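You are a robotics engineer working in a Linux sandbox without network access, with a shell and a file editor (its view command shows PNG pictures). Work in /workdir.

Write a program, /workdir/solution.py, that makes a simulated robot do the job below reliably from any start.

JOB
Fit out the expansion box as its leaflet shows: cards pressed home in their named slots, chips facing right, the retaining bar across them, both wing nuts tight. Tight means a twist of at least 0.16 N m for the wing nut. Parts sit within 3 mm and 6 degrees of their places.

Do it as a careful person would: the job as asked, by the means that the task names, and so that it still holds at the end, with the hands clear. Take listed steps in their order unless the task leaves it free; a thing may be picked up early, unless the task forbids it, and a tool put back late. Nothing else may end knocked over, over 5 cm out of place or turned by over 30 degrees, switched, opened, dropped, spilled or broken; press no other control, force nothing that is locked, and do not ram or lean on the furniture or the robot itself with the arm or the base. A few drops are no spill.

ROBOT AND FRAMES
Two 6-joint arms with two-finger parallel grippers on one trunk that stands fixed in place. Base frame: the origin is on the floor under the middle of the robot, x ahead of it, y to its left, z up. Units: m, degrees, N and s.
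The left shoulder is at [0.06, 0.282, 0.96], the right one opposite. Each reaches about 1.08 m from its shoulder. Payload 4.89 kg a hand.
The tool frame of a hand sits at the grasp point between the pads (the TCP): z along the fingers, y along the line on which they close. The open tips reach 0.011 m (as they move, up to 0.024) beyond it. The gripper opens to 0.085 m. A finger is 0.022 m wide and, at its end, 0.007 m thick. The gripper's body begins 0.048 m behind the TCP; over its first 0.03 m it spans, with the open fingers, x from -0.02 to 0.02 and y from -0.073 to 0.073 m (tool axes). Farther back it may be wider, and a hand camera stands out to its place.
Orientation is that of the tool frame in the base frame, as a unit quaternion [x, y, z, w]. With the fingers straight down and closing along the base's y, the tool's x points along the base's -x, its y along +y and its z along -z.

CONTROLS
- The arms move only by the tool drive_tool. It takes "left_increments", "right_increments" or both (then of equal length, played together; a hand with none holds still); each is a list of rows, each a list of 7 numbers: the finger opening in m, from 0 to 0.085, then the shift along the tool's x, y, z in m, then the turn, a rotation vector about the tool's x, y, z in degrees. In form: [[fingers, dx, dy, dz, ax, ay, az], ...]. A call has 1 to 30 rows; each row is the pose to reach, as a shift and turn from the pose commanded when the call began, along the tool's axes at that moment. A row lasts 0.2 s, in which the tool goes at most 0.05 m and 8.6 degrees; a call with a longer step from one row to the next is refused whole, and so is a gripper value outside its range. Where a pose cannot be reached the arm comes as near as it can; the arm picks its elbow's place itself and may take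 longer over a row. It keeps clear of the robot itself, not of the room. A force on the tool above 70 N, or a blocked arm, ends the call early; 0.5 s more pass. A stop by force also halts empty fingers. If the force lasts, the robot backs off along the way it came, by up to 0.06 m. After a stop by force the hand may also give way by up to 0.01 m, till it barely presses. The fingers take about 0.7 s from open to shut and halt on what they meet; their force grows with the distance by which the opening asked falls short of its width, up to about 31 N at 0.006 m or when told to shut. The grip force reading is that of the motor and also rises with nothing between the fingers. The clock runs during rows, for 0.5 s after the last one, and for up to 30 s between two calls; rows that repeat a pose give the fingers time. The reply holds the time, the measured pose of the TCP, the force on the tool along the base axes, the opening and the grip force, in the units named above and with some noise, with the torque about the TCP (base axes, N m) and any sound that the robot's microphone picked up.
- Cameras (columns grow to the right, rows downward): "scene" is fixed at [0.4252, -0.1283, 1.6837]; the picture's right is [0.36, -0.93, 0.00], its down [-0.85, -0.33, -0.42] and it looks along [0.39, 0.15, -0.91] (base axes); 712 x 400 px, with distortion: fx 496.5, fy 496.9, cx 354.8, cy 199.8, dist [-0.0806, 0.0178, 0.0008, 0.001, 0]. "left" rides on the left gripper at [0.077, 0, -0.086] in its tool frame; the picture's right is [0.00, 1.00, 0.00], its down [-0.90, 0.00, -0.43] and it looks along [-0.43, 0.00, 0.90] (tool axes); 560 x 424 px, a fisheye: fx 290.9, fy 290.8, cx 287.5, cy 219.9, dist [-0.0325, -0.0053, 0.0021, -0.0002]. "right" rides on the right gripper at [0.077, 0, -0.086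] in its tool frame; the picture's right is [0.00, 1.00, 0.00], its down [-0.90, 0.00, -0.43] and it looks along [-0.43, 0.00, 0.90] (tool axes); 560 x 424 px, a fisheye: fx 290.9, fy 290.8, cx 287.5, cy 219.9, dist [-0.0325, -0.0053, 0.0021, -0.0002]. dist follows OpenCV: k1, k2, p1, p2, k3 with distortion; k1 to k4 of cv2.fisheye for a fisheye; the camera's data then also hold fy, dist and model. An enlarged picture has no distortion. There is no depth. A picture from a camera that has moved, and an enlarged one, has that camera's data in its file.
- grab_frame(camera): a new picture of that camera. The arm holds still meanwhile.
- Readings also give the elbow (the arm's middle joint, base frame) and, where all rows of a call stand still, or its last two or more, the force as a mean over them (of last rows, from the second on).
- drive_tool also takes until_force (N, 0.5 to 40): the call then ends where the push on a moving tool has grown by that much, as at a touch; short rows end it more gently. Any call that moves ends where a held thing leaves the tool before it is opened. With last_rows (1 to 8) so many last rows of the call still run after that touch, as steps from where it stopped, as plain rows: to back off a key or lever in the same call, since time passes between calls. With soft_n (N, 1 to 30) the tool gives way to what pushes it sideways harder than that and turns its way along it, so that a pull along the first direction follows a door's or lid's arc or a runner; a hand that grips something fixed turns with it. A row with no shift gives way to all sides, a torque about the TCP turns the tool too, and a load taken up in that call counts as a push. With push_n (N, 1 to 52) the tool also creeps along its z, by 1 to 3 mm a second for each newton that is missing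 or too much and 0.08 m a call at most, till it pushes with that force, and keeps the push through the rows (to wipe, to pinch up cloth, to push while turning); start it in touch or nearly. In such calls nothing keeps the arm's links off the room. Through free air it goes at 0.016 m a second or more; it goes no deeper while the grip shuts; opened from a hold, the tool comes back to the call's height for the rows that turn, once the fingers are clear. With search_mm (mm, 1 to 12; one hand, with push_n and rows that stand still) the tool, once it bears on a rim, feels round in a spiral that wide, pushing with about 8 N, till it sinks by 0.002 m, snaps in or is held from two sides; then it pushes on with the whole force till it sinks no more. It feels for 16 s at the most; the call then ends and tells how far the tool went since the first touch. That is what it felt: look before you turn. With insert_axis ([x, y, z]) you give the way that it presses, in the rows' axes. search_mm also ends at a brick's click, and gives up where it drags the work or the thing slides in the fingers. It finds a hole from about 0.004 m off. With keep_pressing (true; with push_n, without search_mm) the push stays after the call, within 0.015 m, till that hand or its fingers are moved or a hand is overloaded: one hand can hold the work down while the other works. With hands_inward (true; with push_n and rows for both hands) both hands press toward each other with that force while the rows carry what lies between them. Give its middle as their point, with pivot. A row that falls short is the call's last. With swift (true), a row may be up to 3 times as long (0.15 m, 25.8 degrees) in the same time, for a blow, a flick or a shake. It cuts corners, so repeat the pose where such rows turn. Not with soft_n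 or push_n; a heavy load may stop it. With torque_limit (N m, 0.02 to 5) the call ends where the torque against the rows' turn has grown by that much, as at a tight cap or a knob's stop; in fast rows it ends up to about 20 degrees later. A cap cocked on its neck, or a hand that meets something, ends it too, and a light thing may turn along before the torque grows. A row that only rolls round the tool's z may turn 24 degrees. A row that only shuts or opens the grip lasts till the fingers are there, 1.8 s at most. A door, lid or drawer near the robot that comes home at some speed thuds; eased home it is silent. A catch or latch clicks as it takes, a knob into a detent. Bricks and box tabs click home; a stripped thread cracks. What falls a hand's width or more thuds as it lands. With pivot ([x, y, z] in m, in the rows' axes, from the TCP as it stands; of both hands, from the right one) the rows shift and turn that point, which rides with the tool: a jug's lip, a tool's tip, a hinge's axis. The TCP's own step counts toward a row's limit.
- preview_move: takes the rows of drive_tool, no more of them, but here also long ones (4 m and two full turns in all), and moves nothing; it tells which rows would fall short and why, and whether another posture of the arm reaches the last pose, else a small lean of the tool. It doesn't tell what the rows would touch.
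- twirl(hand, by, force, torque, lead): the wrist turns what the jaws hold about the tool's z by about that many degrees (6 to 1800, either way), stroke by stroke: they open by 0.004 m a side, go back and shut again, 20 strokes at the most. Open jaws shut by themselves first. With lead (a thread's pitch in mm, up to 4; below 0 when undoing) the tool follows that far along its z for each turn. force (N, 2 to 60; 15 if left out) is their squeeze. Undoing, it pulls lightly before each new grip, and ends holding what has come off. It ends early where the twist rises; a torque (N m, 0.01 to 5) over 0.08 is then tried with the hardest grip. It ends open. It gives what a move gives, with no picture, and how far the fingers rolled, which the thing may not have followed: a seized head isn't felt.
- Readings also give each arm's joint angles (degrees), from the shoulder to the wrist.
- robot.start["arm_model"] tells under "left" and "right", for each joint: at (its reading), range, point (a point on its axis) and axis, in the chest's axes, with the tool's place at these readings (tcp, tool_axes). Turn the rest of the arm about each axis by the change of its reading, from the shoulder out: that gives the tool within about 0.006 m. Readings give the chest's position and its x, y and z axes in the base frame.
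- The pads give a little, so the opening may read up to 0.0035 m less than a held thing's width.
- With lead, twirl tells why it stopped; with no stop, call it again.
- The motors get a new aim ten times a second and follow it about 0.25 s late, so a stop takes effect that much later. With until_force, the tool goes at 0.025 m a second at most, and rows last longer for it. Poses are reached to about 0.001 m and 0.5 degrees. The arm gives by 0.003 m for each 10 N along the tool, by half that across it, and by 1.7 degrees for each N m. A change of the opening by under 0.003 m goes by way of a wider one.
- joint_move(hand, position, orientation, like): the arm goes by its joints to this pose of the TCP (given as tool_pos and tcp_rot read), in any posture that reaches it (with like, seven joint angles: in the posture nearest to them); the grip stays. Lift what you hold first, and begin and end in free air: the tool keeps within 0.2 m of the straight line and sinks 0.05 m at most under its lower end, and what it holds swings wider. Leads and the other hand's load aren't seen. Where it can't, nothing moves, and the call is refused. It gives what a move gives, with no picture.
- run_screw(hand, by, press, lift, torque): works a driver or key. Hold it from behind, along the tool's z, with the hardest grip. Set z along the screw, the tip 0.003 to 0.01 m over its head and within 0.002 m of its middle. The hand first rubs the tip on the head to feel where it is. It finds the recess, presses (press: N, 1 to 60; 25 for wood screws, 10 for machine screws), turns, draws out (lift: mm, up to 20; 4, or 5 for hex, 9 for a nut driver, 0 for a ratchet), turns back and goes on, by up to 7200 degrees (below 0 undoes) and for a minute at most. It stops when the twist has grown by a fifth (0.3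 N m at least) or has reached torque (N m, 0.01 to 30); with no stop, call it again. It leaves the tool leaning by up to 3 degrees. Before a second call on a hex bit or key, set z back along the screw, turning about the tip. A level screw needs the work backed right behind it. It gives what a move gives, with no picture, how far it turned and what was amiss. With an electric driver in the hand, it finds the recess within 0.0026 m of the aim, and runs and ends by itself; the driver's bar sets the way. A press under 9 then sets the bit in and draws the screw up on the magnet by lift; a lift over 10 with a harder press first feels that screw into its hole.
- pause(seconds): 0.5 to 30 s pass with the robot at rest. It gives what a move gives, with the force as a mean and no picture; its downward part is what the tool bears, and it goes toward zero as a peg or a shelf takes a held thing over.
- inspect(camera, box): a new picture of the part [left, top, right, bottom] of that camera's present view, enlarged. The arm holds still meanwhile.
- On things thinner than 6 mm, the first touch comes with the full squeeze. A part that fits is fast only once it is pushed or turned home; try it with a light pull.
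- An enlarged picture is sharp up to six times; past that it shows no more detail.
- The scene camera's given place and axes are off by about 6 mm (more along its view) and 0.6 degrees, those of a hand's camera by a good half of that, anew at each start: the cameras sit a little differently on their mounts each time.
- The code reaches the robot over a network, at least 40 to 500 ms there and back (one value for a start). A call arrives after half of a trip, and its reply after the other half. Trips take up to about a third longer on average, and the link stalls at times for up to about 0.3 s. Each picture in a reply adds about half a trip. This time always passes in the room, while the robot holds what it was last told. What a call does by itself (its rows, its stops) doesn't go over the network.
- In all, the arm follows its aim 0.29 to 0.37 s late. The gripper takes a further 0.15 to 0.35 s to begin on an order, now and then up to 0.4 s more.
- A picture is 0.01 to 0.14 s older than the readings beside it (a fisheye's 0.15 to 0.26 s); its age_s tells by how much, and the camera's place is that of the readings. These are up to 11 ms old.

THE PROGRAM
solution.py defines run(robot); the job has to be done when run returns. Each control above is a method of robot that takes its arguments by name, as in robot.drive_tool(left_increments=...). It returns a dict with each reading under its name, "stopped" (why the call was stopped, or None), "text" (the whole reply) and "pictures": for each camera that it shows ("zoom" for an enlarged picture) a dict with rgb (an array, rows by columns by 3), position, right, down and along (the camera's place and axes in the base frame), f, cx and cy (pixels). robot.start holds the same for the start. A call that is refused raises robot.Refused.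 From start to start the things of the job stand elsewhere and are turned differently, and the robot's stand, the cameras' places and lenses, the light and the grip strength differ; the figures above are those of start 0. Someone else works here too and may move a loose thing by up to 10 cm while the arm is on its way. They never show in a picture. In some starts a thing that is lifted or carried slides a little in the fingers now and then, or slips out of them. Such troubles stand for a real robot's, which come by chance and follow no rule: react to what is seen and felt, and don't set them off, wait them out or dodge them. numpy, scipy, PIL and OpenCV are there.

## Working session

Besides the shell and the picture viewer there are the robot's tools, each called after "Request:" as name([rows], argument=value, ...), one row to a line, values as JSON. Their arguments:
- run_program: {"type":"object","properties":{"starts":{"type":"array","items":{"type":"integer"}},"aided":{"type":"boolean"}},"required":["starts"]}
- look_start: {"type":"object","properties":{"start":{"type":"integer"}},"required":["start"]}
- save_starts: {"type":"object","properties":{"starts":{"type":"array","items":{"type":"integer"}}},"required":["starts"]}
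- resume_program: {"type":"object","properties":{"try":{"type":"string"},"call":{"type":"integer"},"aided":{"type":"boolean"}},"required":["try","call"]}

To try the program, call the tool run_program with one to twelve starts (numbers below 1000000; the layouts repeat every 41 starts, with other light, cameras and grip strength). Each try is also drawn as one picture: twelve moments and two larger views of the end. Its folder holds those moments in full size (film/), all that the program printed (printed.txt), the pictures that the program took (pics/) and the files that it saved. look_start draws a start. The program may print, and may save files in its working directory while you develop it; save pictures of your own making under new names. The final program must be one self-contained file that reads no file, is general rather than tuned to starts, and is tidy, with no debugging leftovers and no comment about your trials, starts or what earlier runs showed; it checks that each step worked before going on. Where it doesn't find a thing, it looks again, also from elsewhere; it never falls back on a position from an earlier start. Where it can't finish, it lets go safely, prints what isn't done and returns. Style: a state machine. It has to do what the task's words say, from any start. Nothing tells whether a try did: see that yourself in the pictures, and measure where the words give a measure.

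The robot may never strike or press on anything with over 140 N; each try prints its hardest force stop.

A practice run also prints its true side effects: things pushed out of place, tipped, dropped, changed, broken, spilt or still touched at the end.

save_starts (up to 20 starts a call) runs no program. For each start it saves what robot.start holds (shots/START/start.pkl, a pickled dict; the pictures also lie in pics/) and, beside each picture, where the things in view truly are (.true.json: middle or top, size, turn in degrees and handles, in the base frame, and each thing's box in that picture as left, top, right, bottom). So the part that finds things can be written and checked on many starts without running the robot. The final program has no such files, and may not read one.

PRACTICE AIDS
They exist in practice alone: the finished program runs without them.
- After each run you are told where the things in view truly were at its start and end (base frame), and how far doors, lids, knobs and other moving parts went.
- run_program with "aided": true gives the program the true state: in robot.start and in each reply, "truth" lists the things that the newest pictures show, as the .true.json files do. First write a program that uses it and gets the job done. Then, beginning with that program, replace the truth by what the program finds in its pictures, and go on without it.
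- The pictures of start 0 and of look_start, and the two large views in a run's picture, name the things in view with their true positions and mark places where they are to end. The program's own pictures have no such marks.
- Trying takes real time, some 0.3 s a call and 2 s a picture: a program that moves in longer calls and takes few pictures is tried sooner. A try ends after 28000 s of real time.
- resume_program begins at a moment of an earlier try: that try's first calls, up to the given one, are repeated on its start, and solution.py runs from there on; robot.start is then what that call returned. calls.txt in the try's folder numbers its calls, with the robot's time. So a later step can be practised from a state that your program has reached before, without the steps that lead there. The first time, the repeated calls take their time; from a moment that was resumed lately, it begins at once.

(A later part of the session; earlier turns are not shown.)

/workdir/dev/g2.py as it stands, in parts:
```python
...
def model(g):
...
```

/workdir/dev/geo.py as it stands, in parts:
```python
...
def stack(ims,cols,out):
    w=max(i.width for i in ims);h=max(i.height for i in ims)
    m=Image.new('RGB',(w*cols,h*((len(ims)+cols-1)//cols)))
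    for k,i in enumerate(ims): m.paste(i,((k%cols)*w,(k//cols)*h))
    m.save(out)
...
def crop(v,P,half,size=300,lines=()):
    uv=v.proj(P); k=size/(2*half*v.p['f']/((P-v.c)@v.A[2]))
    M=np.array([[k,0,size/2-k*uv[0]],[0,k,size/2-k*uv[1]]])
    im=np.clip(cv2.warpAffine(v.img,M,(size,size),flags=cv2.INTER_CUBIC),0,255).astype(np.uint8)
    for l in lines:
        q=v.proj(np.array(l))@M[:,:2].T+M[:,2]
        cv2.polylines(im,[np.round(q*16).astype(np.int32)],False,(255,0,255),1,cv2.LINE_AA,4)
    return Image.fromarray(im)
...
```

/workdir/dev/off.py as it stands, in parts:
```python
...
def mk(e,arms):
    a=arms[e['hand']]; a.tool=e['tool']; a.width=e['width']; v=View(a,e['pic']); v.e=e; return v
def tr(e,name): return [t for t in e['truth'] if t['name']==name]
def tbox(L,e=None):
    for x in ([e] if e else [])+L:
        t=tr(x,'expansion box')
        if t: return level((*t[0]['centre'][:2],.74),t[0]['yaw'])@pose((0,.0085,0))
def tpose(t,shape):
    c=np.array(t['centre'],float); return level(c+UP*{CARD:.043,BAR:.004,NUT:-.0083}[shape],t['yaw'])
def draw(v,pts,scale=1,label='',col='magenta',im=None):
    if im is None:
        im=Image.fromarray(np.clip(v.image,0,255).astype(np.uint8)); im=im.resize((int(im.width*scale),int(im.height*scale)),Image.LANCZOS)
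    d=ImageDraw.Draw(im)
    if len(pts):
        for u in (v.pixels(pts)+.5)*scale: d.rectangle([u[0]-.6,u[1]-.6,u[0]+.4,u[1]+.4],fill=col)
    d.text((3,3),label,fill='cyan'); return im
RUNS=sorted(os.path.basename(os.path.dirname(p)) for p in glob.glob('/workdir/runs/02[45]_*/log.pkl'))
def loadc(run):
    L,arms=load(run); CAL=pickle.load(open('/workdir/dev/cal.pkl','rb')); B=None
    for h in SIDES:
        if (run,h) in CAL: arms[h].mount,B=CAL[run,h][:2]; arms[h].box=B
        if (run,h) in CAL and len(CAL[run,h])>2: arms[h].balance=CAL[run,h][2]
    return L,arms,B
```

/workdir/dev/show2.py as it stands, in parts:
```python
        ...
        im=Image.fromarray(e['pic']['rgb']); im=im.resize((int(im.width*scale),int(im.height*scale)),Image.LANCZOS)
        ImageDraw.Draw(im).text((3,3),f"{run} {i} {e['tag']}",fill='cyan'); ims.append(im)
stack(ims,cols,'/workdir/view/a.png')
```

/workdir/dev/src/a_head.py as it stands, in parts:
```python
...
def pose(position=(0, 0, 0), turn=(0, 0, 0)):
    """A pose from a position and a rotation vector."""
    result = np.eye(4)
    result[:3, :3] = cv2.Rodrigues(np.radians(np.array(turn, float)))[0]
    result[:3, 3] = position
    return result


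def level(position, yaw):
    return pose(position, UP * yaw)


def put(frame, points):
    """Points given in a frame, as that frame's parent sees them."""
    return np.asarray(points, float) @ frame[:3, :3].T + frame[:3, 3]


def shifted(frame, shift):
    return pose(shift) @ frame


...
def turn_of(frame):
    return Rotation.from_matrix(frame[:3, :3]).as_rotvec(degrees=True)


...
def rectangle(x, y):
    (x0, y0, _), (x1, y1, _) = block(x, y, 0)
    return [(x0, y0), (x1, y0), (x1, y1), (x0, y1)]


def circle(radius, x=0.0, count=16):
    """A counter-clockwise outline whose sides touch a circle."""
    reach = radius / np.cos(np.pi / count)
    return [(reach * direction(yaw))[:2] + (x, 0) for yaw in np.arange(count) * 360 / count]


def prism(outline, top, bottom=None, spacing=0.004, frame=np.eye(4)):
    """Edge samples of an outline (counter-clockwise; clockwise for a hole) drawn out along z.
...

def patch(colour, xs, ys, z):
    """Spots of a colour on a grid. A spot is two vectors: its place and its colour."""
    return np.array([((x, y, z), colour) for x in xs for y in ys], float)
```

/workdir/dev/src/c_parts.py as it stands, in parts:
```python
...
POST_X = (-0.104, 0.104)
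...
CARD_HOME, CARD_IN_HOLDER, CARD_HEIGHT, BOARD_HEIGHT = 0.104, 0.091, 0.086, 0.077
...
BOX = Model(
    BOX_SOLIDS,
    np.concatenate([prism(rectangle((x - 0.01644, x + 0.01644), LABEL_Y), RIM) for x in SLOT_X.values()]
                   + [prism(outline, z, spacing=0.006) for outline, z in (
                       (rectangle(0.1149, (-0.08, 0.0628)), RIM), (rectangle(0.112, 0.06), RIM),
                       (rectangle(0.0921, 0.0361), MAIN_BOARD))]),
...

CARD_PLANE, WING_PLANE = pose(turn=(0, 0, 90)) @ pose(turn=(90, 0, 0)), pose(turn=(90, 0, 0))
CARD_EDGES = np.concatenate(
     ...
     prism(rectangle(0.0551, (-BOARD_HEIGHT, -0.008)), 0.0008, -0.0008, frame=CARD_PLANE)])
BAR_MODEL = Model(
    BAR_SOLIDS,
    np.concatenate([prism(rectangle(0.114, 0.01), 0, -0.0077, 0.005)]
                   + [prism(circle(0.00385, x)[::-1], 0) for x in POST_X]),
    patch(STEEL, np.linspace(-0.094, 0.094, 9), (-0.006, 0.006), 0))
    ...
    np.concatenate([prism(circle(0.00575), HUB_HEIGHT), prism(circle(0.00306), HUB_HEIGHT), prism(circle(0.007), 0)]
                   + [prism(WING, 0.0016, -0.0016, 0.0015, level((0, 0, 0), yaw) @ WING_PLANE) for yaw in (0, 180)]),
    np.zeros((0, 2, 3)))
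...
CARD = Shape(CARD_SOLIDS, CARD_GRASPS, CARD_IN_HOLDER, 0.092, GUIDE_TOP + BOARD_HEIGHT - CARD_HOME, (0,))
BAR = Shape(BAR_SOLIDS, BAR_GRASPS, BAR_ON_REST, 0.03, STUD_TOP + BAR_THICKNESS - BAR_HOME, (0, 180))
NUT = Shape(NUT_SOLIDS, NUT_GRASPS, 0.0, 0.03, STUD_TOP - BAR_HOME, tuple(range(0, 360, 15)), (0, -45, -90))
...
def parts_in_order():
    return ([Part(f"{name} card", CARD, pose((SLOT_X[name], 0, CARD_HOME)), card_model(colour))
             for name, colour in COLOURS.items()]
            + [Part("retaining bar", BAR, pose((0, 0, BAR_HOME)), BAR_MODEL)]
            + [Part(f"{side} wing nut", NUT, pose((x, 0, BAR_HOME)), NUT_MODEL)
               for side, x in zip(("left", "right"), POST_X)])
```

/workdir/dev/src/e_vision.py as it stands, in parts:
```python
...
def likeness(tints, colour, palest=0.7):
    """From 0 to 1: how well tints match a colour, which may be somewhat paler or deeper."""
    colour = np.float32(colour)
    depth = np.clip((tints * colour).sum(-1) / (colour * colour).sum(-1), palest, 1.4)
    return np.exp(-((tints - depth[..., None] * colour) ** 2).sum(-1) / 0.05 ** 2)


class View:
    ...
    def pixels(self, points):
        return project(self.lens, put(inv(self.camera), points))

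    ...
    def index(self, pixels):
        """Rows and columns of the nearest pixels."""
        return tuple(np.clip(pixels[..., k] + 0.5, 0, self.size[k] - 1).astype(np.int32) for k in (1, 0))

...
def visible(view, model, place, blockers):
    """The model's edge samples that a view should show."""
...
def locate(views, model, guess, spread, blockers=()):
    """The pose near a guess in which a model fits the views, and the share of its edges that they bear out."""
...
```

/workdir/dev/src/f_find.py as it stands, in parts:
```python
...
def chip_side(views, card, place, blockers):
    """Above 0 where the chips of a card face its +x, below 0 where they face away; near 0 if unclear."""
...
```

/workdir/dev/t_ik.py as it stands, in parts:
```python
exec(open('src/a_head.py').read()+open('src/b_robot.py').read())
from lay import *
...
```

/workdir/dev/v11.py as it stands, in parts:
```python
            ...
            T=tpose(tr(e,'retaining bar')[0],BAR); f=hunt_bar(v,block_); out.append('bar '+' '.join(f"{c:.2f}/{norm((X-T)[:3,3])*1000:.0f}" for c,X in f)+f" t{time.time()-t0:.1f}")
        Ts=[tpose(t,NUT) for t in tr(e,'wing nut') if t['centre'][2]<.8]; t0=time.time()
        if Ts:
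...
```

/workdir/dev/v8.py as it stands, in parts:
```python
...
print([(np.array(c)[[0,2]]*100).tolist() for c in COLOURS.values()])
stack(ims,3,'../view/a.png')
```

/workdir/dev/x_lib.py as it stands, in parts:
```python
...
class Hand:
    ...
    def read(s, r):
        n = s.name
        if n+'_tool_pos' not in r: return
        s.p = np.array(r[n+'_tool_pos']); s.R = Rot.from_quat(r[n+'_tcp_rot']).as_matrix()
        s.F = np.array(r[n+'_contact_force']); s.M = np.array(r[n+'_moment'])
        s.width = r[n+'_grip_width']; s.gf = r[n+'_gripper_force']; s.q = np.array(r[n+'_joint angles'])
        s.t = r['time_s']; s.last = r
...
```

```bash
cd /workdir/dev; cat > v12.py <<'E'
from off import *
PARTS={p.name:p for p in parts_in_order()}
word,tag=sys.argv[1:3]; rng=np.random.default_rng(1); R=[]; ims=[]
for run in RUNS[3:] if len(sys.argv)<4 else sys.argv[3:]:
    L,arms,B=loadc(run)
    for i,e in enumerate(L):
        if e['tag']!=tag or word not in e['part']: continue
        p=PARTS[e['part']]; v=mk(e,arms); ts=tr(e,'wing nut' if p.shape is NUT else p.name)
        if not ts: continue
        t=min(ts,key=lambda t:norm(v.pixels(np.array([t['centre']]))[0]-v.size/2)); T=tpose(t,p.shape); vs=[v]
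        if tag=='face':
            if L[i-1]['tag']=='face': continue
            vs.append(mk(L[i+1],arms)); sp=np.array((.006,.008,.002,2,3,4))
        elif tag=='held':
            H=v.tool@e['held']; T=shifted(H,np.array(t['centre'])-put(H,(p.shape.solids[:,0].min(0)+p.shape.solids[:,1].max(0))/2))
            sp=np.array({CARD:(.001,.003,.012,4,.7,.7),BAR:(.004,.001,.008,1,4,.7),NUT:(.001,.003,.006,8,2,2)}[p.shape])
        else: sp=np.array({CARD:(.004,.004,.003,2,3,2),BAR:(.004,.004,.002,1,1,2),NUT:(.004,.004,.001,0,0,10)}[p.shape])
        o=rng.uniform(-.6,.6,6)*sp*((0,0,1,0,0,0) if tag=='held' else 1); g=T@pose(o[:3],o[3:]); t0=time.time()
        X,sh=locate(vs,p.model,g,sp); d=inv(T)@X; r=np.r_[d[:3,3]*1000,turn_of(d)]; R.append(np.r_[r,sh])
        ex=f"chips {chip_side(vs,p.model,X,[]):.2f}" if tag=='face' else ''
        if tag=='face': R[-1]=np.r_[R[-1],float(ex[6:])]
        if norm(r[:3])>1.5 or sh<.55 or np.abs(r[3:]).max()>2.5: print(run,i,p.name,r.round(1),round(sh,2),ex,'tilt',t['tilt'],round(time.time()-t0,1)); ims.append(draw(v,put(X,visible(v,p.model,X,[])[:,0]),.8,f'{run} {i}'))
R=np.array(R); print(len(R),'mean',R.mean(0).round(2),'\n sd',R.std(0).round(2),'\n min',R.min(0).round(2),'\n max',R.max(0).round(2))
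if ims: stack(ims[:9],3,'../view/a.png')
E
python3 v12.py card face; python3 v12.py card part;  python3 v12.py card held
```

```text
025_start1 18 memory card [ 1.7 -0.3 -0.4 -0.2  1.4 -0.3] 0.93 chips 0.87 tilt 2 0.4
025_start1 34 sound card [ 1.6 -0.2 -0.6 -0.1  1.4 -0.3] 0.91 chips 0.74 tilt 2 0.4
025_start1 42 disk card [ 1.8 -0.   0.2 -0.2  1.7 -0.3] 0.88 chips 0.67 tilt 2 0.4
025_start10 27 video card [ 1.1  0.5 -1.2 -0.2  0.6 -0.4] 0.82 chips 0.63 tilt 2 0.4
025_start10 61 printer card [ 0.3  1.6 -0.  -1.8  0.3 -0.3] 0.89 chips 0.00 tilt 2 0.4
025_start10 65 printer card [ 0.4  1.5 -0.6 -1.9  0.  -0.4] 0.88 chips 0.00 tilt 2 0.4
025_start10 74 printer card [-0.6  1.8  0.1 -2.2 -0.5 -0.5] 0.92 chips 0.00 tilt 2 0.4
025_start11 50 disk card [ 1.6  0.2 -0.8 -0.1  1.6 -0.1] 0.93 chips 0.64 tilt 2 0.4
025_start12 18 memory card [ 1.7 -0.2 -0.6 -0.1  1.5  0.2] 0.92 chips 0.67 tilt 2 0.4
025_start12 26 video card [ 1.  -0.4 -1.2 -0.1  1.8  0.2] 0.92 chips 0.33 tilt 2 0.4
025_start12 42 disk card [ 1.5 -0.4 -0.7  0.1  1.8  0.2] 0.96 chips 0.67 tilt 2 0.4
025_start12 50 printer card [ 0.8  0.3 -1.2 -0.1  1.8  0.2] 0.9 chips 0.36 tilt 2 0.4
025_start8 47 disk card [ 1.8 -0.3 -0.4  0.   1.3 -0.6] 0.86 chips 0.60 tilt 2 0.4
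025_start8 55 printer card [ 1.2  1.1 -0.7 -0.2  1.6 -0.6] 0.87 chips 0.55 tilt 2 0.4
35 mean [ 1.02  0.21 -0.35 -0.2   1.24 -0.09  0.9   0.58] 
 sd [0.47 0.6  0.47 0.56 0.53 0.46 0.03 0.23] 
 min [-0.62 -0.51 -1.24 -2.25 -0.54 -0.64  0.82  0.  ] 
 max [1.79 1.79 0.52 0.33 1.95 0.91 0.96 0.87]
025_start1 20 memory card [ 1.5  0.2 -1.1  0.6  1.2 -0.4] 0.97  tilt 2 0.2
025_start1 33 video card [ 0.4  1.3  1.7 -0.4  0.6  0.3] 0.95  tilt 0 0.2
025_start1 36 sound card [ 1.5 -0.3 -0.2 -1.3  1.3 -0.4] 0.99  tilt 2 0.2
025_start1 44 disk card [ 1.7 -0.2  0.5 -2.3  1.3 -0.5] 0.96  tilt 2 0.2
025_start1 49 disk card [ 0.3 -1.8  1.9  0.1  0.1  0.2] 1.0  tilt 0 0.2
025_start1 52 printer card [ 1.2  0.4  1.5  2.5  1.2 -0.3] 1.0  tilt 2 0.2
025_start10 20 memory card [ 1.   0.4  0.3  1.3  2.6 -0.2] 0.98  tilt 2 0.2
025_start10 26 memory card [-0.   0.9  1.6  0.9 -1.1 -0.3] 1.0  tilt 0 0.2
025_start10 34 video card [-0.1  1.6  3.1 -1.3 -0.5 -0.5] 1.0  tilt 0 0.2
025_start10 51 disk card [-0.2 -0.2  1.6 -2.  -0.  -0.3] 1.0  tilt 0 0.2
025_start10 59 printer card [ 0.5  2.3  1.5  0.2  0.1 -0.4] 0.99  tilt 2 0.2
025_start10 63 printer card [ 0.4  1.9  2.1  0.7  0.4 -0.3] 0.97  tilt 2 0.2
025_start10 67 printer card [ 0.5  2.1  0.6 -1.   0.6 -0.4] 0.99  tilt 2 0.2
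025_start10 72 printer card [-0.5  2.3  2.1  1.1 -0.5 -0.6] 1.0  tilt 2 0.2
025_start10 76 printer card [-0.6  1.9  1.   0.6 -0.9 -0.6] 0.99  tilt 2 0.2
025_start10 81 printer card [0.5 0.5 1.4 2.3 0.3 0.1] 0.95  tilt 0 0.2
025_start11 20 memory card [ 1.4  0.1 -0.6  0.6  1.2 -0.3] 0.99  tilt 2 0.3
025_start11 39 video card [0.  1.7 3.8 0.3 0.5 0.3] 0.99  tilt 0 0.2
025_start11 52 disk card [ 1.7 -0.2 -0.3  0.3  1.3 -0.3] 0.95  tilt 2 0.3
025_start11 63 printer card [ 0.1  0.3  1.5 -0.1 -0.1 -0. ] 0.93  tilt 1 0.2
025_start12 20 memory card [ 1.5 -1.2  0.3 -0.5  1.7  0.2] 1.0  tilt 2 0.3
025_start12 33 video card [ 0.6  0.2 -0.9  0.9  2.7 -0.1] 0.84  tilt 0 0.3
025_start12 41 sound card [-0.7 -1.3  0.7 -0.3 -0.8 -0.4] 1.0  tilt 0 0.2
025_start8 41 sound card [ 0.9 -1.   1.4 -2.6  1.1 -0.7] 0.99  tilt 2 0.2
025_start8 49 disk card [ 1.5 -0.3  1.  -2.4  1.1 -0.7] 0.98  tilt 2 0.2
025_start8 54 disk card [ 0.1 -0.9  2.2 -2.7 -0.3 -0.2] 1.0  tilt 0 0.2
025_start8 62 printer card [-0.6 -1.3  3.3  0.4 -0.3 -0.3] 0.96  tilt 0 0.2
025_start9 33 video card [0.5 0.9 1.7 0.7 0.9 0.8] 0.97  tilt 0 0.3
025_start9 57 printer card [ 0.3 -1.1  1.1 -0.4 -0.2  0.4] 1.0  tilt 0 0.2
67 mean [ 0.57  0.08  0.56 -0.07  0.62 -0.04  0.97] 
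 sd [0.6  0.88 1.02 1.07 0.85 0.42 0.04] 
 min [-0.71 -1.82 -1.1  -2.66 -1.09 -0.7   0.82] 
 max [1.67 2.29 3.83 2.49 2.73 0.85 1.  ]
025_start1 29 video card [ 0.3 -0.1  1.4  3.   0.  -0.4] 0.98  tilt 0 0.2
025_start1 31 video card [-0.2 -3.1 -3.4 -0.5 -0.2 -0.2] 0.89  tilt 1 0.2
025_start1 32 video card [-0.3 -1.1 -5.1 -2.1 -0.3  0.1] 0.91  tilt 0 0.2
025_start1 37 sound card [ 0.7  0.7 -1.3  0.5  0.5 -0.2] 0.93  tilt 1 0.2
025_start1 47 disk card [ 0.2 -0.1 -1.6  1.3  0.   0.1] 0.99  tilt 1 0.2
025_start1 55 printer card [ 0.2 -0.1 -1.2  4.6  0.  -0.1] 0.95  tilt 1 0.3
025_start1 56 printer card [ 0.3 -0.8 -3.8  0.6 -0.1  0. ] 0.92  tilt 1 0.2
025_start10 33 video card [-0.3 -0.1 -1.6  0.4  0.  -0. ] 0.96  tilt 0 0.2
025_start10 46 disk card [ 0.2 -1.1  1.9 -1.9 -0.1 -0.2] 0.97  tilt 0 0.2
025_start10 57 printer card [ 0.2  1.4 -0.8 -2.4  0.  -0. ] 0.99  tilt 2 0.2
025_start10 70 printer card [ 0.4  1.7 -0.5 -0.5 -0.  -0.1] 0.95  tilt 2 0.2
025_start10 71 printer card [ 0.4  1.6  1.1 -0.1  0.1  0. ] 0.95  tilt 3 0.2
025_start11 21 memory card [ 0.9  0.7 -1.   0.6  0.7  0.2] 0.93  tilt 1 0.3
025_start11 24 memory card [ 1.1 -0.1 -1.1  0.9  0.3  0.1] 0.96  tilt 0 0.2
025_start11 37 video card [ 0.4  1.6 -1.3 -2.6  0.   0.1] 0.91  tilt 0 0.2
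025_start11 43 sound card [ 0.9  0.3 -1.7  0.7  0.7 -0. ] 0.91  tilt 1 0.2
025_start11 45 sound card [ 1.1  0.7 -0.8  0.6  0.6  0.1] 0.94  tilt 1 0.2
025_start11 66 printer card [ 0.4 -1.7 -0.3  1.6  0.2  0.2] 0.95  tilt 1 0.2
025_start11 67 printer card [ 0.2 -2.3  0.2  1.4  0.2  0.1] 0.96  tilt 2 0.2
025_start12 24 memory card [-0.5  0.5 -1.4  0.2  0.2 -0.1] 0.97  tilt 0 0.2
025_start12 29 video card [ 0.8  0.9  0.5  2.7  0.1 -0. ] 0.98  tilt 1 0.2
025_start12 45 disk card [ 0.5 -0.5 -1.4  0.2  0.  -0.1] 0.97  tilt 1 0.2
025_start12 55 printer card [ 0.4 -0.8 -1.4  1.   0.  -0.1] 0.94  tilt 1 0.2
025_start8 24 memory card [-0.6  0.8 -1.3  0.1 -0.  -0.3] 0.95  tilt 1 0.2
025_start8 31 video card [ 0.7  0.4  1.6  2.   0.  -0.6] 0.98  tilt 1 0.2
025_start8 34 video card [ 0.5  0.8 -1.7 -2.6 -0.1 -0.5] 0.86  tilt 0 0.2
025_start9 21 memory card [ 0.8 -0.3 -1.6  0.4  0.   0.3] 0.98  tilt 1 0.2
025_start9 23 memory card [ 0.7  0.3 -1.9  0.5 -0.1  0.4] 0.97  tilt 1 0.2
105 mean [ 0.22 -0.04 -0.45  0.04  0.09 -0.02  0.96] 
 sd [0.43 0.74 1.06 1.31 0.21 0.23 0.03] 
 min [-0.75 -3.09 -5.06 -2.58 -0.3  -0.61  0.86] 
 max [1.13 1.67 1.95 4.61 0.72 0.62 1.  ]
```

```bash
cd /workdir/dev; python3 v12.py card held 025_start1 | tail -12
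```

```text
025_start1 29 video card [ 0.3 -0.1  1.4  3.   0.  -0.4] 0.98  tilt 0 0.2
025_start1 31 video card [-0.2 -3.1 -3.4 -0.5 -0.2 -0.2] 0.89  tilt 1 0.2
025_start1 32 video card [-0.3 -1.1 -5.1 -2.1 -0.3  0.1] 0.91  tilt 0 0.2
025_start1 37 sound card [ 0.7  0.7 -1.3  0.5  0.5 -0.2] 0.93  tilt 1 0.2
025_start1 47 disk card [ 0.2 -0.1 -1.6  1.3  0.   0.1] 0.99  tilt 1 0.2
025_start1 55 printer card [ 0.2 -0.1 -1.2  4.6  0.  -0.1] 0.95  tilt 1 0.2
025_start1 56 printer card [ 0.3 -0.8 -3.8  0.6 -0.1  0. ] 0.92  tilt 1 0.2
15 mean [ 0.22 -0.43 -1.24  0.58  0.11 -0.07  0.94] 
 sd [0.36 0.88 1.65 1.7  0.23 0.17 0.03] 
 min [-0.3  -3.09 -5.06 -2.08 -0.3  -0.43  0.89] 
 max [0.74 0.75 1.39 4.61 0.55 0.13 1.  ]
```

View /workdir/view/a.png

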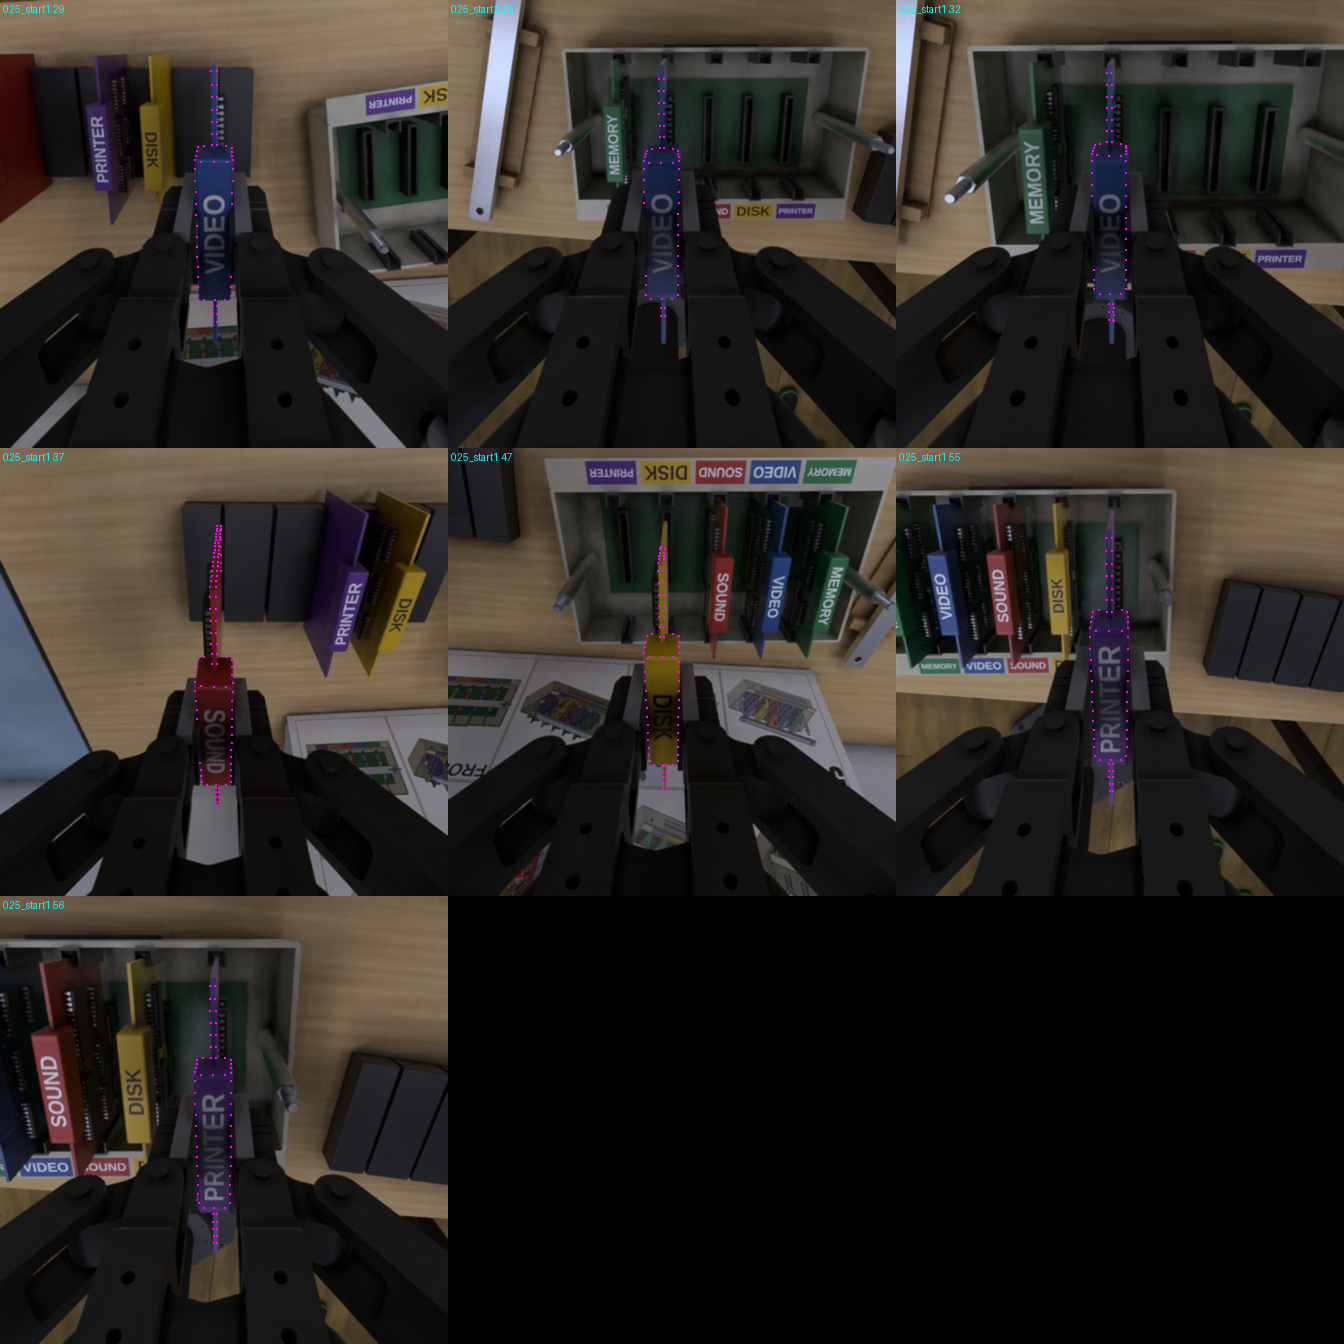

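```bash
cd /workdir/dev; python3 - <<'E'
p='src/c_parts.py'; s=open(p).read()
a=s.index('CARD_PLANE, WING_PLANE'); b=s.index('BAR_MODEL =')
s=s[:a]+'''CARD_EDGES = stressed(np.concatenate([prism(rectangle(0.0058, 0.0267), -0.0003, -0.0155),
                                      prism(rectangle(0.0008, 0.0551), -0.008, -BOARD_HEIGHT)]), 0, 5)
'''+s[b:]
s=s.replace("level((0, 0, 0), yaw) @ WING_PLANE","level((0, 0, 0), yaw) @ pose(turn=(90, 0, 0))")
s=s.replace('''    np.concatenate([prism(rectangle(0.114, 0.01), 0, -0.0077, 0.005)]
                   + [prism(circle(0.00385, x)[::-1], 0) for x in POST_X]),''','''    np.concatenate([stressed(prism(rectangle(0.114, 0.01), 0, -0.0077, 0.005), 1, 2)]
                   + [prism(circle(0.00385, x)[::-1], 0) for x in POST_X]),''')
open(p,'w').write(s)
p='src/a_head.py'; s=open(p).read()
s=s.replace('''def patch(''','''def stressed(edges, axis, weight):
    """Edge samples in which those that run along an axis count so many times."""
    return np.repeat(edges, np.where(np.abs(edges[:, 1, axis]) > 0.9, weight, 1), axis=0)


def patch(''')
open(p,'w').write(s)
p='src/e_vision.py'; s=open(p).read()
s=s.replace("< 0.97\n","< 0.997\n")
open(p,'w').write(s)
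p='v12.py'; s=open(p).read()
s=s.replace("r=np.r_[d[:3,3]*1000,turn_of(d)]","c=np.array((0,0,-.043*(p.shape is CARD))); r=np.r_[(put(d,c)-c)*1000,turn_of(d)]")
open(p,'w').write(s)
E
python3 v12.py card face | tail -5; python3 v12.py card part;  python3 v12.py card held
```

```text
35 mean [ 0.12  0.04 -0.43 -0.14  1.19 -0.09  0.9   0.58] 
 sd [0.39 0.35 0.4  0.59 0.59 0.44 0.05 0.23] 
 min [-0.61 -0.65 -1.29 -2.18 -0.54 -0.62  0.72  0.  ] 
 max [0.97 0.77 0.34 0.36 2.42 0.94 0.97 0.88]
025_start1 49 disk card [ 0.2 -2.1  1.6 -1.3  0.1  0.1] 0.91  tilt 0 0.2
025_start10 72 printer card [ 0.2  1.7  1.3 -1.  -1.1 -0.5] 0.91  tilt 2 0.2
025_start10 76 printer card [ 0.1  1.5  0.5 -0.2 -0.9 -0.6] 0.89  tilt 2 0.2
025_start11 68 printer card [ 0.2  1.9 -1.7  1.   0.   0.5] 0.9  tilt 0 0.2
025_start12 33 video card [-0.4  1.8  0.8  1.5  1.  -0.2] 0.9  tilt 0 0.2
025_start12 49 disk card [-0.4  0.5 -1.5  0.9  0.4 -0.2] 0.95  tilt 0 0.2
025_start9 57 printer card [ 0.6 -1.6  1.1 -0.7 -0.3  0.4] 0.92  tilt 0 0.2
67 mean [ 0.03  0.07 -0.4  -0.06  0.74 -0.03  0.95] 
 sd [0.36 0.64 0.64 0.6  0.82 0.42 0.04] 
 min [-0.93 -2.07 -1.69 -2.22 -1.35 -0.63  0.85] 
 max [0.93 1.94 1.59 1.51 1.93 0.85 1.  ]
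025_start1 29 video card [ 0.5  2.6  1.7  3.5 -0.1 -0.5] 0.91  tilt 0 0.2
025_start1 31 video card [-0.1 -0.7 -3.3  1.   0.  -0.1] 0.88  tilt 1 0.2
025_start1 32 video card [ 0.4  2.   0.9  3.4 -0.3 -0.1] 0.87  tilt 0 0.2
025_start1 55 printer card [ 0.6  3.3  0.8  3.6 -0.5 -0.2] 0.9  tilt 1 0.2
025_start10 21 memory card [-0.3  1.6  0.6  1.2  0.7 -0.1] 0.8  tilt 0 0.2
025_start10 24 memory card [ 0.5  2.3  0.5  1.5 -0.1  0. ] 0.99  tilt 0 0.2
025_start10 38 sound card [0.1 2.8 1.4 2.2 0.5 0. ] 0.92  tilt 1 0.2
025_start10 49 disk card [-0.5  0.6 -3.3 -0.4  0.1 -0. ] 0.91  tilt 0 0.2
025_start10 50 disk card [ 0.4 -0.9 -1.3 -1.8 -0.1 -0. ] 0.94  tilt 1 0.2
025_start10 57 printer card [ 0.2 -0.6 -0.8 -2.5  0.  -0. ] 1.0  tilt 2 0.2
025_start10 58 printer card [ 0.  -0.8 -0.8 -2.5  0.   0. ] 1.0  tilt 2 0.2
025_start10 70 printer card [ 0.4  0.2 -0.7 -2.5  0.  -0. ] 0.98  tilt 2 0.2
025_start10 71 printer card [ 0.4 -0.7 -0.4 -2.7 -0.   0. ] 0.96  tilt 3 0.2
025_start11 23 memory card [-0.2  1.4 -1.1  1.2  0.3  0.1] 0.93  tilt 0 0.2
025_start11 24 memory card [ 0.9  1.4 -1.5  1.1  0.2  0.1] 0.94  tilt 0 0.2
025_start11 38 video card [0.1 3.  2.5 1.8 0.  0.1] 0.92  tilt 0 0.2
025_start12 23 memory card [-0.7 -0.3 -1.5  0.   0.3 -0.1] 1.0  tilt 0 0.2
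025_start12 40 sound card [-0.2  0.  -1.6 -0.2  0.1 -0. ] 1.0  tilt 0 0.2
025_start9 32 video card [ 0.1 -1.2 -3.2  0.   0.1  0.3] 0.95  tilt 0 0.2
025_start9 53 printer card [-0.3 -1.7  0.3 -1.5  0.6  0.2] 0.9  tilt 1 0.2
105 mean [ 0.09  0.08 -0.61  0.08  0.17 -0.03  0.96] 
 sd [0.36 0.83 0.79 1.01 0.24 0.2  0.04] 
 min [-0.79 -1.69 -3.33 -2.66 -0.48 -0.55  0.8 ] 
 max [0.94 3.29 2.52 3.64 0.71 0.57 1.  ]
```

```bash
cd /workdir/dev; cat > v13.py <<'E'
from off import *
PARTS={p.name:p for p in parts_in_order()}; ims=[]
for run,i in (('025_start1',29),('025_start1',55),('025_start10',24),('025_start10',38),('025_start11',38),('025_start9',32)):
    L,arms,B=loadc(run); e=L[i]; p=PARTS[e['part']]; v=mk(e,arms); t=tr(e,p.name)[0]
    H=v.tool@e['held']; T=shifted(H,np.array(t['centre'])-put(H,(0,0,-.043)))
    k=likeness(v.tints,p.model.spots[0,1],.5)
    im=draw(v,put(T,visible(v,p.model,T,[])[:,0]),2,f'{run} {i}').crop((440,100,660,900)); ims.append(im)
    ims.append(Image.fromarray((k*255).astype(np.uint8)).convert('RGB').resize((1120,1120)).crop((440,100,660,900)))
stack(ims,6,'../view/a.png')
E
python3 v13.py
```

```text
(no output)
```

View /workdir/view/a.png

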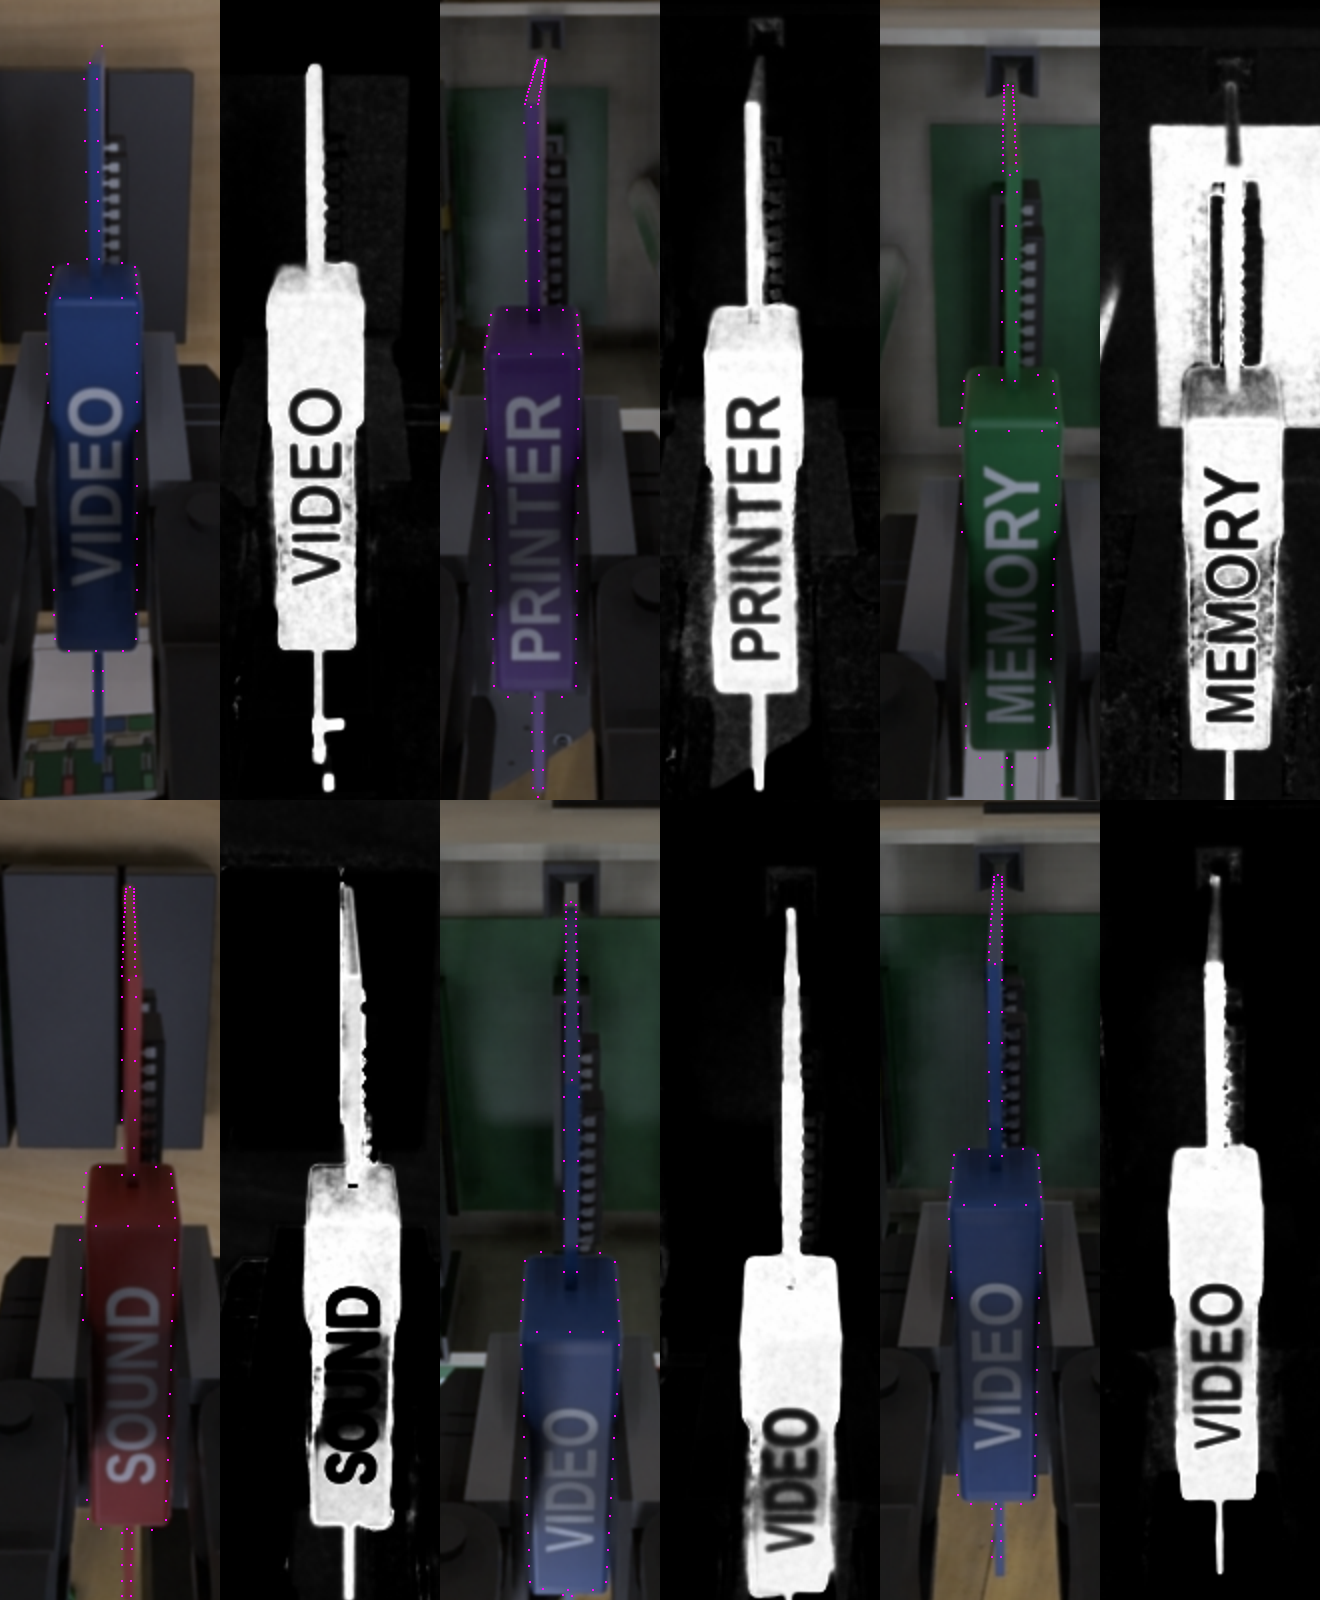

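```bash
cd /workdir/dev; for a in "bar near" "bar part" "bar held" "nut near" "nut part" "nut held"; do echo "== $a"; python3 v12.py $a; done
```

```text
== bar near
10 mean [ 0.07  0.12  0.14 -0.22  0.2   0.41  0.92] 
 sd [0.37 0.51 0.28 0.48 0.14 0.35 0.03] 
 min [-0.52 -0.82 -0.25 -1.16 -0.03 -0.1   0.86] 
 max [0.58 0.85 0.72 0.46 0.41 0.97 0.96]
== bar part
025_start8 70 retaining bar [-0.  -0.4  1.8  0.6 -0.3  0.1] 0.91  tilt 0 0.2
14 mean [-0.   -0.05  0.22 -0.01  0.12  0.24  0.92] 
 sd [0.43 0.25 0.54 0.38 0.18 0.26 0.03] 
 min [-0.71 -0.39 -0.45 -0.56 -0.31 -0.12  0.88] 
 max [0.64 0.33 1.82 0.56 0.46 0.74 1.  ]
== bar held
025_start10 91 retaining bar [-0.4  0.4 -0.2  0.  -3.3  0. ] 0.97  tilt 4 0.2
025_start8 68 retaining bar [-0.1  0.1  1.8  0.  -1.   0.2] 1.0  tilt 0 0.2
025_start8 69 retaining bar [ 0.2 -0.7  1.6  0.  -0.7  0. ] 0.96  tilt 0 0.2
25 mean [ 0.02  0.01  0.1   0.01 -0.14  0.13  0.95] 
 sd [0.45 0.33 0.71 0.02 0.72 0.16 0.03] 
 min [-0.71 -0.76 -1.09 -0.02 -3.27 -0.27  0.85] 
 max [0.74 0.47 1.77 0.05 0.48 0.38 1.  ]
== nut near
14 mean [ 0.07 -0.05  0.13  0.    0.    0.23  0.98] 
 sd [0.27 0.4  0.22 0.   0.   0.33 0.02] 
 min [-0.25 -0.8  -0.4   0.    0.   -0.38  0.94] 
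 max [0.7  0.68 0.41 0.   0.   0.67 0.99]
== nut part
025_start8 80 right wing nut [-1.5 -2.   0.4  0.   0.  -0.3] 0.0  tilt 0 0.0
13 mean [-0.02 -0.16  0.18  0.    0.    0.16  0.91] 
 sd [0.56 0.65 0.18 0.   0.   0.36 0.26] 
 min [-1.48 -2.01 -0.2   0.    0.   -0.4   0.  ] 
 max [0.69 0.69 0.43 0.   0.   0.77 1.  ]
== nut held
025_start10 96 left wing nut [-0.8  0.1 -2.1  0.1  0.9  0.6] 1.0  tilt 1 0.2
025_start10 103 right wing nut [-0.1  0.1 -1.6 -0.2  0.9 -0.4] 0.97  tilt 2 0.2
025_start10 105 right wing nut [ 0.3 -0.  -2.  -0.2  0.8 -0.1] 1.0  tilt 1 0.2
025_start10 108 right wing nut [ 0.2  0.7 -1.5  3.4  0.8 -0.1] 1.0  tilt 4 0.2
025_start10 109 right wing nut [ 0.2  0.7 -1.9  3.4  0.7 -0.1] 0.99  tilt 4 0.2
025_start11 82 left wing nut [ 0.1  0.5 -1.5 -0.4 -0.8  0.7] 1.0  tilt 1 0.2
025_start11 85 left wing nut [ 0.3  0.1 -0.9 -3.9 -0.8  0.7] 0.98  tilt 4 0.1
025_start11 86 left wing nut [ 0.2 -0.3 -0.8 -4.  -0.8  0.6] 0.98  tilt 4 0.2
025_start8 74 left wing nut [-0.7  0.1 -1.5  0.2  0.9  0.8] 1.0  tilt 2 0.1
025_start8 84 right wing nut [ 0.3  0.1 -1.5 -0.1 -0.   0.4] 1.0  tilt 0 0.2
025_start8 86 right wing nut [ 0.2 -0.3 -1.5  0.2  0.1  0.3] 0.99  tilt 0 0.1
025_start9 82 right wing nut [ 0.4 -0.3 -1.6  0.1 -0.2  0.2] 0.99  tilt 0 0.2
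025_start9 85 right wing nut [ 0.6 -0.4 -1.4  0.4 -0.2  0.2] 0.97  tilt 0 0.1
37 mean [-0.01 -0.02 -1.15 -0.09  0.24  0.26  0.99] 
 sd [0.43 0.33 0.42 1.23 0.61 0.3  0.01] 
 min [-0.84 -0.64 -2.1  -4.03 -0.92 -0.35  0.97] 
 max [ 0.68  0.74 -0.38  3.44  1.24  0.8   1.  ]
```

```bash
cd /workdir/dev; cat > v14.py <<'E'
from off import *
PL=parts_in_order(); PARTS={p.name:p for p in PL}; rng=np.random.default_rng(1); R={}; ims=[]
for run in RUNS[3:]:
    L,arms,B=loadc(run)
    for i,e in enumerate(L):
        if e['tag']!='box': continue
        p=PARTS[e['part']]; v=mk(e,arms); B=v.arm.box; bl=[(B@q.seat,q.shape.solids) for q in PL[:PL.index(p)]]
        if e['held'] is not None: bl.append((v.tool@e['held'],p.shape.solids))
        g=B@level((*rng.uniform(-.001,.001,2),0),rng.uniform(-.5,.5))
        X,sh=locate([v],BOX,g,(.003,.003,.001,0,0,1),bl); Tb=tbox(L,e); a=put(inv(B),put(X,p.seat[:3,3]))-p.seat[:3,3]
        r=np.r_[a*1000,turn_of(inv(B)@X)[2],sh,len(visible(v,BOX,X,bl))]; R.setdefault(p.name[-3:],[]).append(r)
        if np.abs(r[:3]).max()>.8 or sh<.6: print(run,i,p.name,r.round(2),'truth moved',((Tb-tbox(L))[:2,3]*1000).round(1)); ims.append(draw(v,put(X,visible(v,BOX,X,bl)[:,0]),.8,f'{run} {i}'))
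for k,r in R.items(): print(k,len(r),np.mean(r,0).round(2),np.std(r,0).round(2),np.min(r,0)[4:].round(2))
if ims: stack(ims[:9],3,'../view/a.png')
E
python3 v14.py
```

```text
025_start12 70 left wing nut [  0.4   -0.56  -0.4    0.06   0.58 275.  ] truth moved [-1.  0.]
025_start9 83 right wing nut [  0.16  -0.99   0.21  -0.32   0.85 258.  ] truth moved [0. 0.]
ard 33 [ -0.01  -0.06  -0.07  -0.02   0.9  353.61] [ 0.17  0.26  0.21  0.06  0.05 33.58] [  0.74 278.  ]
bar 6 [ -0.05  -0.09  -0.03  -0.02   0.93 235.  ] [ 0.13  0.28  0.1   0.05  0.02 16.64] [  0.91 199.  ]
nut 13 [  0.01   0.12   0.05  -0.03   0.78 267.23] [ 0.23  0.53  0.25  0.11  0.1  19.66] [  0.58 215.  ]
```

View /workdir/view/a.png

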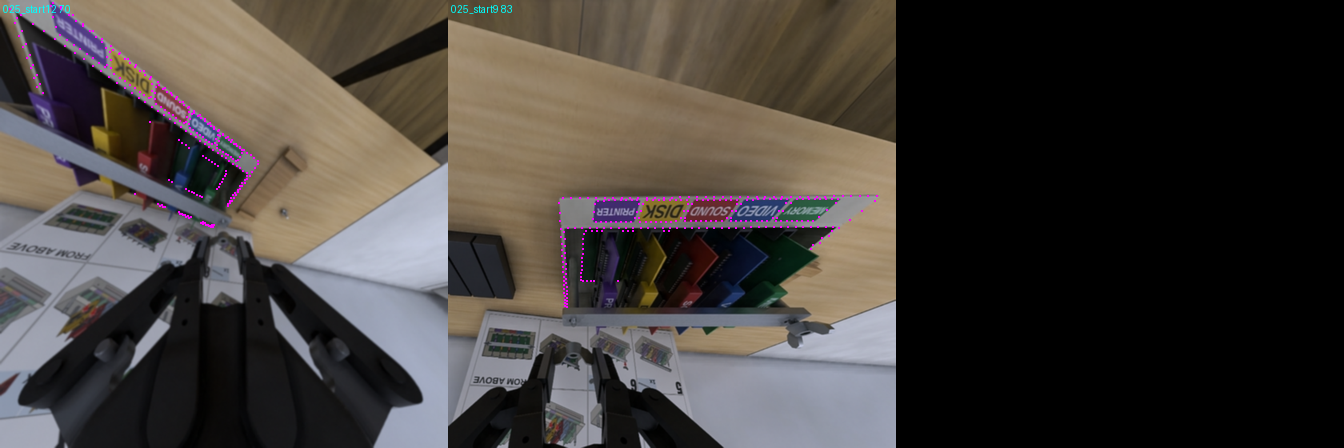

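```bash
cd /workdir/runs; ls | tail -30; cat 02[2345]*/printed.txt | grep -E "short|reach|stopped|heard" | cut -c1-330 | sed -E 's/\[[0-9.]+, [0-9]+\]//' | awk '{k=substr($0,1,45); if(c[k]++<2) print}' | head -50; sed -n 1,12p 025_start9/calls.txt | cut -c1-200
```

```text
006_start0
007_start0
008_start0
009_start0
010_start0
011_start0
012_start0
013_start0
014_start4
015_start4
016_start2
016_start3
016_start5
016_start6
017_start1
018_start1
019_start1
020_start1
021_start1
022_start1
023_start1
024_start1
024_start7
024_start8
025_start1
025_start10
025_start11
025_start12
025_start8
025_start9
   #  left hand out of reach, approached as far as the arm can: row 15 (row 15: the arm would meet the robot's body; short by 0.038 m and 4.0 degrees) [-31.4, -52.0, 0.0, 158.3, 147.3, 31.0, -36.6] [25.5, 23.3, 0.0, 63.5, 84.9, 85.4, 70.4]
TROUBLE  the left arm: a move fell short
   # pressed -0.4 heard: snap
   #  stopped: stopped in row 24 (right hand): the held thing left the tool; the commanded pose is now the measured one
TROUBLE  the left arm: a move fell short
TROUBLE  the right arm: a move fell short
TROUBLE  the right arm: a move fell short
   #  stopped: stopped in row 9 (left hand): the held thing left the tool; the commanded pose is now the measured one
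   #  stopped: stopped in row 1 (left hand): the held thing left the tool; the commanded pose is now the measured one
TROUBLE  the left arm: stopped in row 1 (left hand): the held thing left the tool; the commanded pose is now the measured one
   # short [ 0.002  -0.0017  0.0037] [-0.      0.      0.0029] 2 0 [14.7, 50.0, 0.0, 57.4, 107.4, 90.0, 30.1] [0.022, 2.7285835261903202e-05, -0.0004070079645339397, -0.000560000000000116, -8.897398462604978e-18, -5.613362737923408e-15, -0.14530554391355702]
   #  stopped: stopped in row 3 (left hand): the held thing left the tool; the commanded pose is now the measured one
   # short [0.0034 0.     0.0036] [-0.2292 -0.2292 -0.1146] 15 0 [-18.0, -10.4, 0.0, 103.3, 93.0, 89.7, -18.2] [0.085, 0.3633741551287807, -0.13864967643079396, -0.1857886967409691, 2.2493858865365555e-15, 0.0, 18.367629655364027]
   # short [0.0018 0.0027 0.0052] [-0.0547  0.1171  0.0215] 22 0 [30.0, 62.1, 0.0, 38.6, 108.8, 95.8, 35.6] [0.022, -0.2803092123408778, -0.544072604708643, 0.25306076898795105, -0.5235982890225408, -9.990850522299695, -5.98475582916399]
   # short [-0.0035 -0.0028 -0.0033] [-0.1488 -0.0972  0.2885] 2 0 [26.9, 59.8, 0.0, 40.0, 109.7, 90.4, 1.8] [0.0, 0.002360641491084836, 0.0017590066595042642, 0.0023491374441884094, 0.2129502384195387, 0.23531756058009998, -0.3518938528240085]
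   # short [0.0048 0.0014 0.0012] [-0.2292 -0.2292 -0.3438] 20 0 [-17.9, -10.6, 0.0, 103.1, 92.6, 89.7, -18.2] [0.085, 0.5093529414158144, -0.2519440246748208, -0.20623587092621165, 4.277903784180679e-15, -1.1279257024903124e-30, 34.93173531469744]
   # short [-0.004  -0.0071  0.0016] [0.328  0.1032 0.128 ] 18 0 [25.4, 53.7, 0.0, 31.2, 84.8, 90.3, -9.4] [0.085, -0.25519899770819604, 0.4771321605061473, 0.11585868468664362, 0.15212875382973462, 0.2918120494415118, -34.58786830049203]
   # short [-0.0044 -0.0016 -0.0005] [ 0.0548 -0.165   0.1294] 19 0 [12.7, 53.4, 0.0, 61.1, 119.7, 90.8, 8.5] [0.036, -0.32656340558993846, -0.30503939715673556, 0.30185891193180425, 0.1745329071967179, -4.997968536688803, 3.9974607869197207]
   # short [ 0.002   0.0037 -0.0035] [ 0.3196 -0.2619  0.1933] 11 0 [1.7, 51.1, 0.0, 35.4, 86.8, 89.6, -9.8] [0.085, 0.18733769326437, 0.21304038021416094, -0.07883787857484426, 0.42798164993325877, 0.04247277537496825, -55.87016249690397]
   # short [-0.0009 -0.0028  0.005 ] [-0.0352 -0.143   0.0027] 11 0 [-0.6, 57.3, 0.0, 67.5, 152.4, 77.5, -22.4] [0.046, -0.019534315225240295, 0.001151909701192888, 0.08408489448145484, 3.590434401408795, -29.855296264106666, 13.399683607300775]
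1 3.2 s drive_tool
2 4.5 s drive_tool
3 7.0 s drive_tool
4 10.5 s drive_tool
5 11.0 s grab_frame
6 13.1 s drive_tool
7 13.6 s grab_frame
8 15.7 s drive_tool
9 16.1 s grab_frame
10 18.0 s drive_tool
11 18.4 s grab_frame
12 21.8 s drive_tool
```

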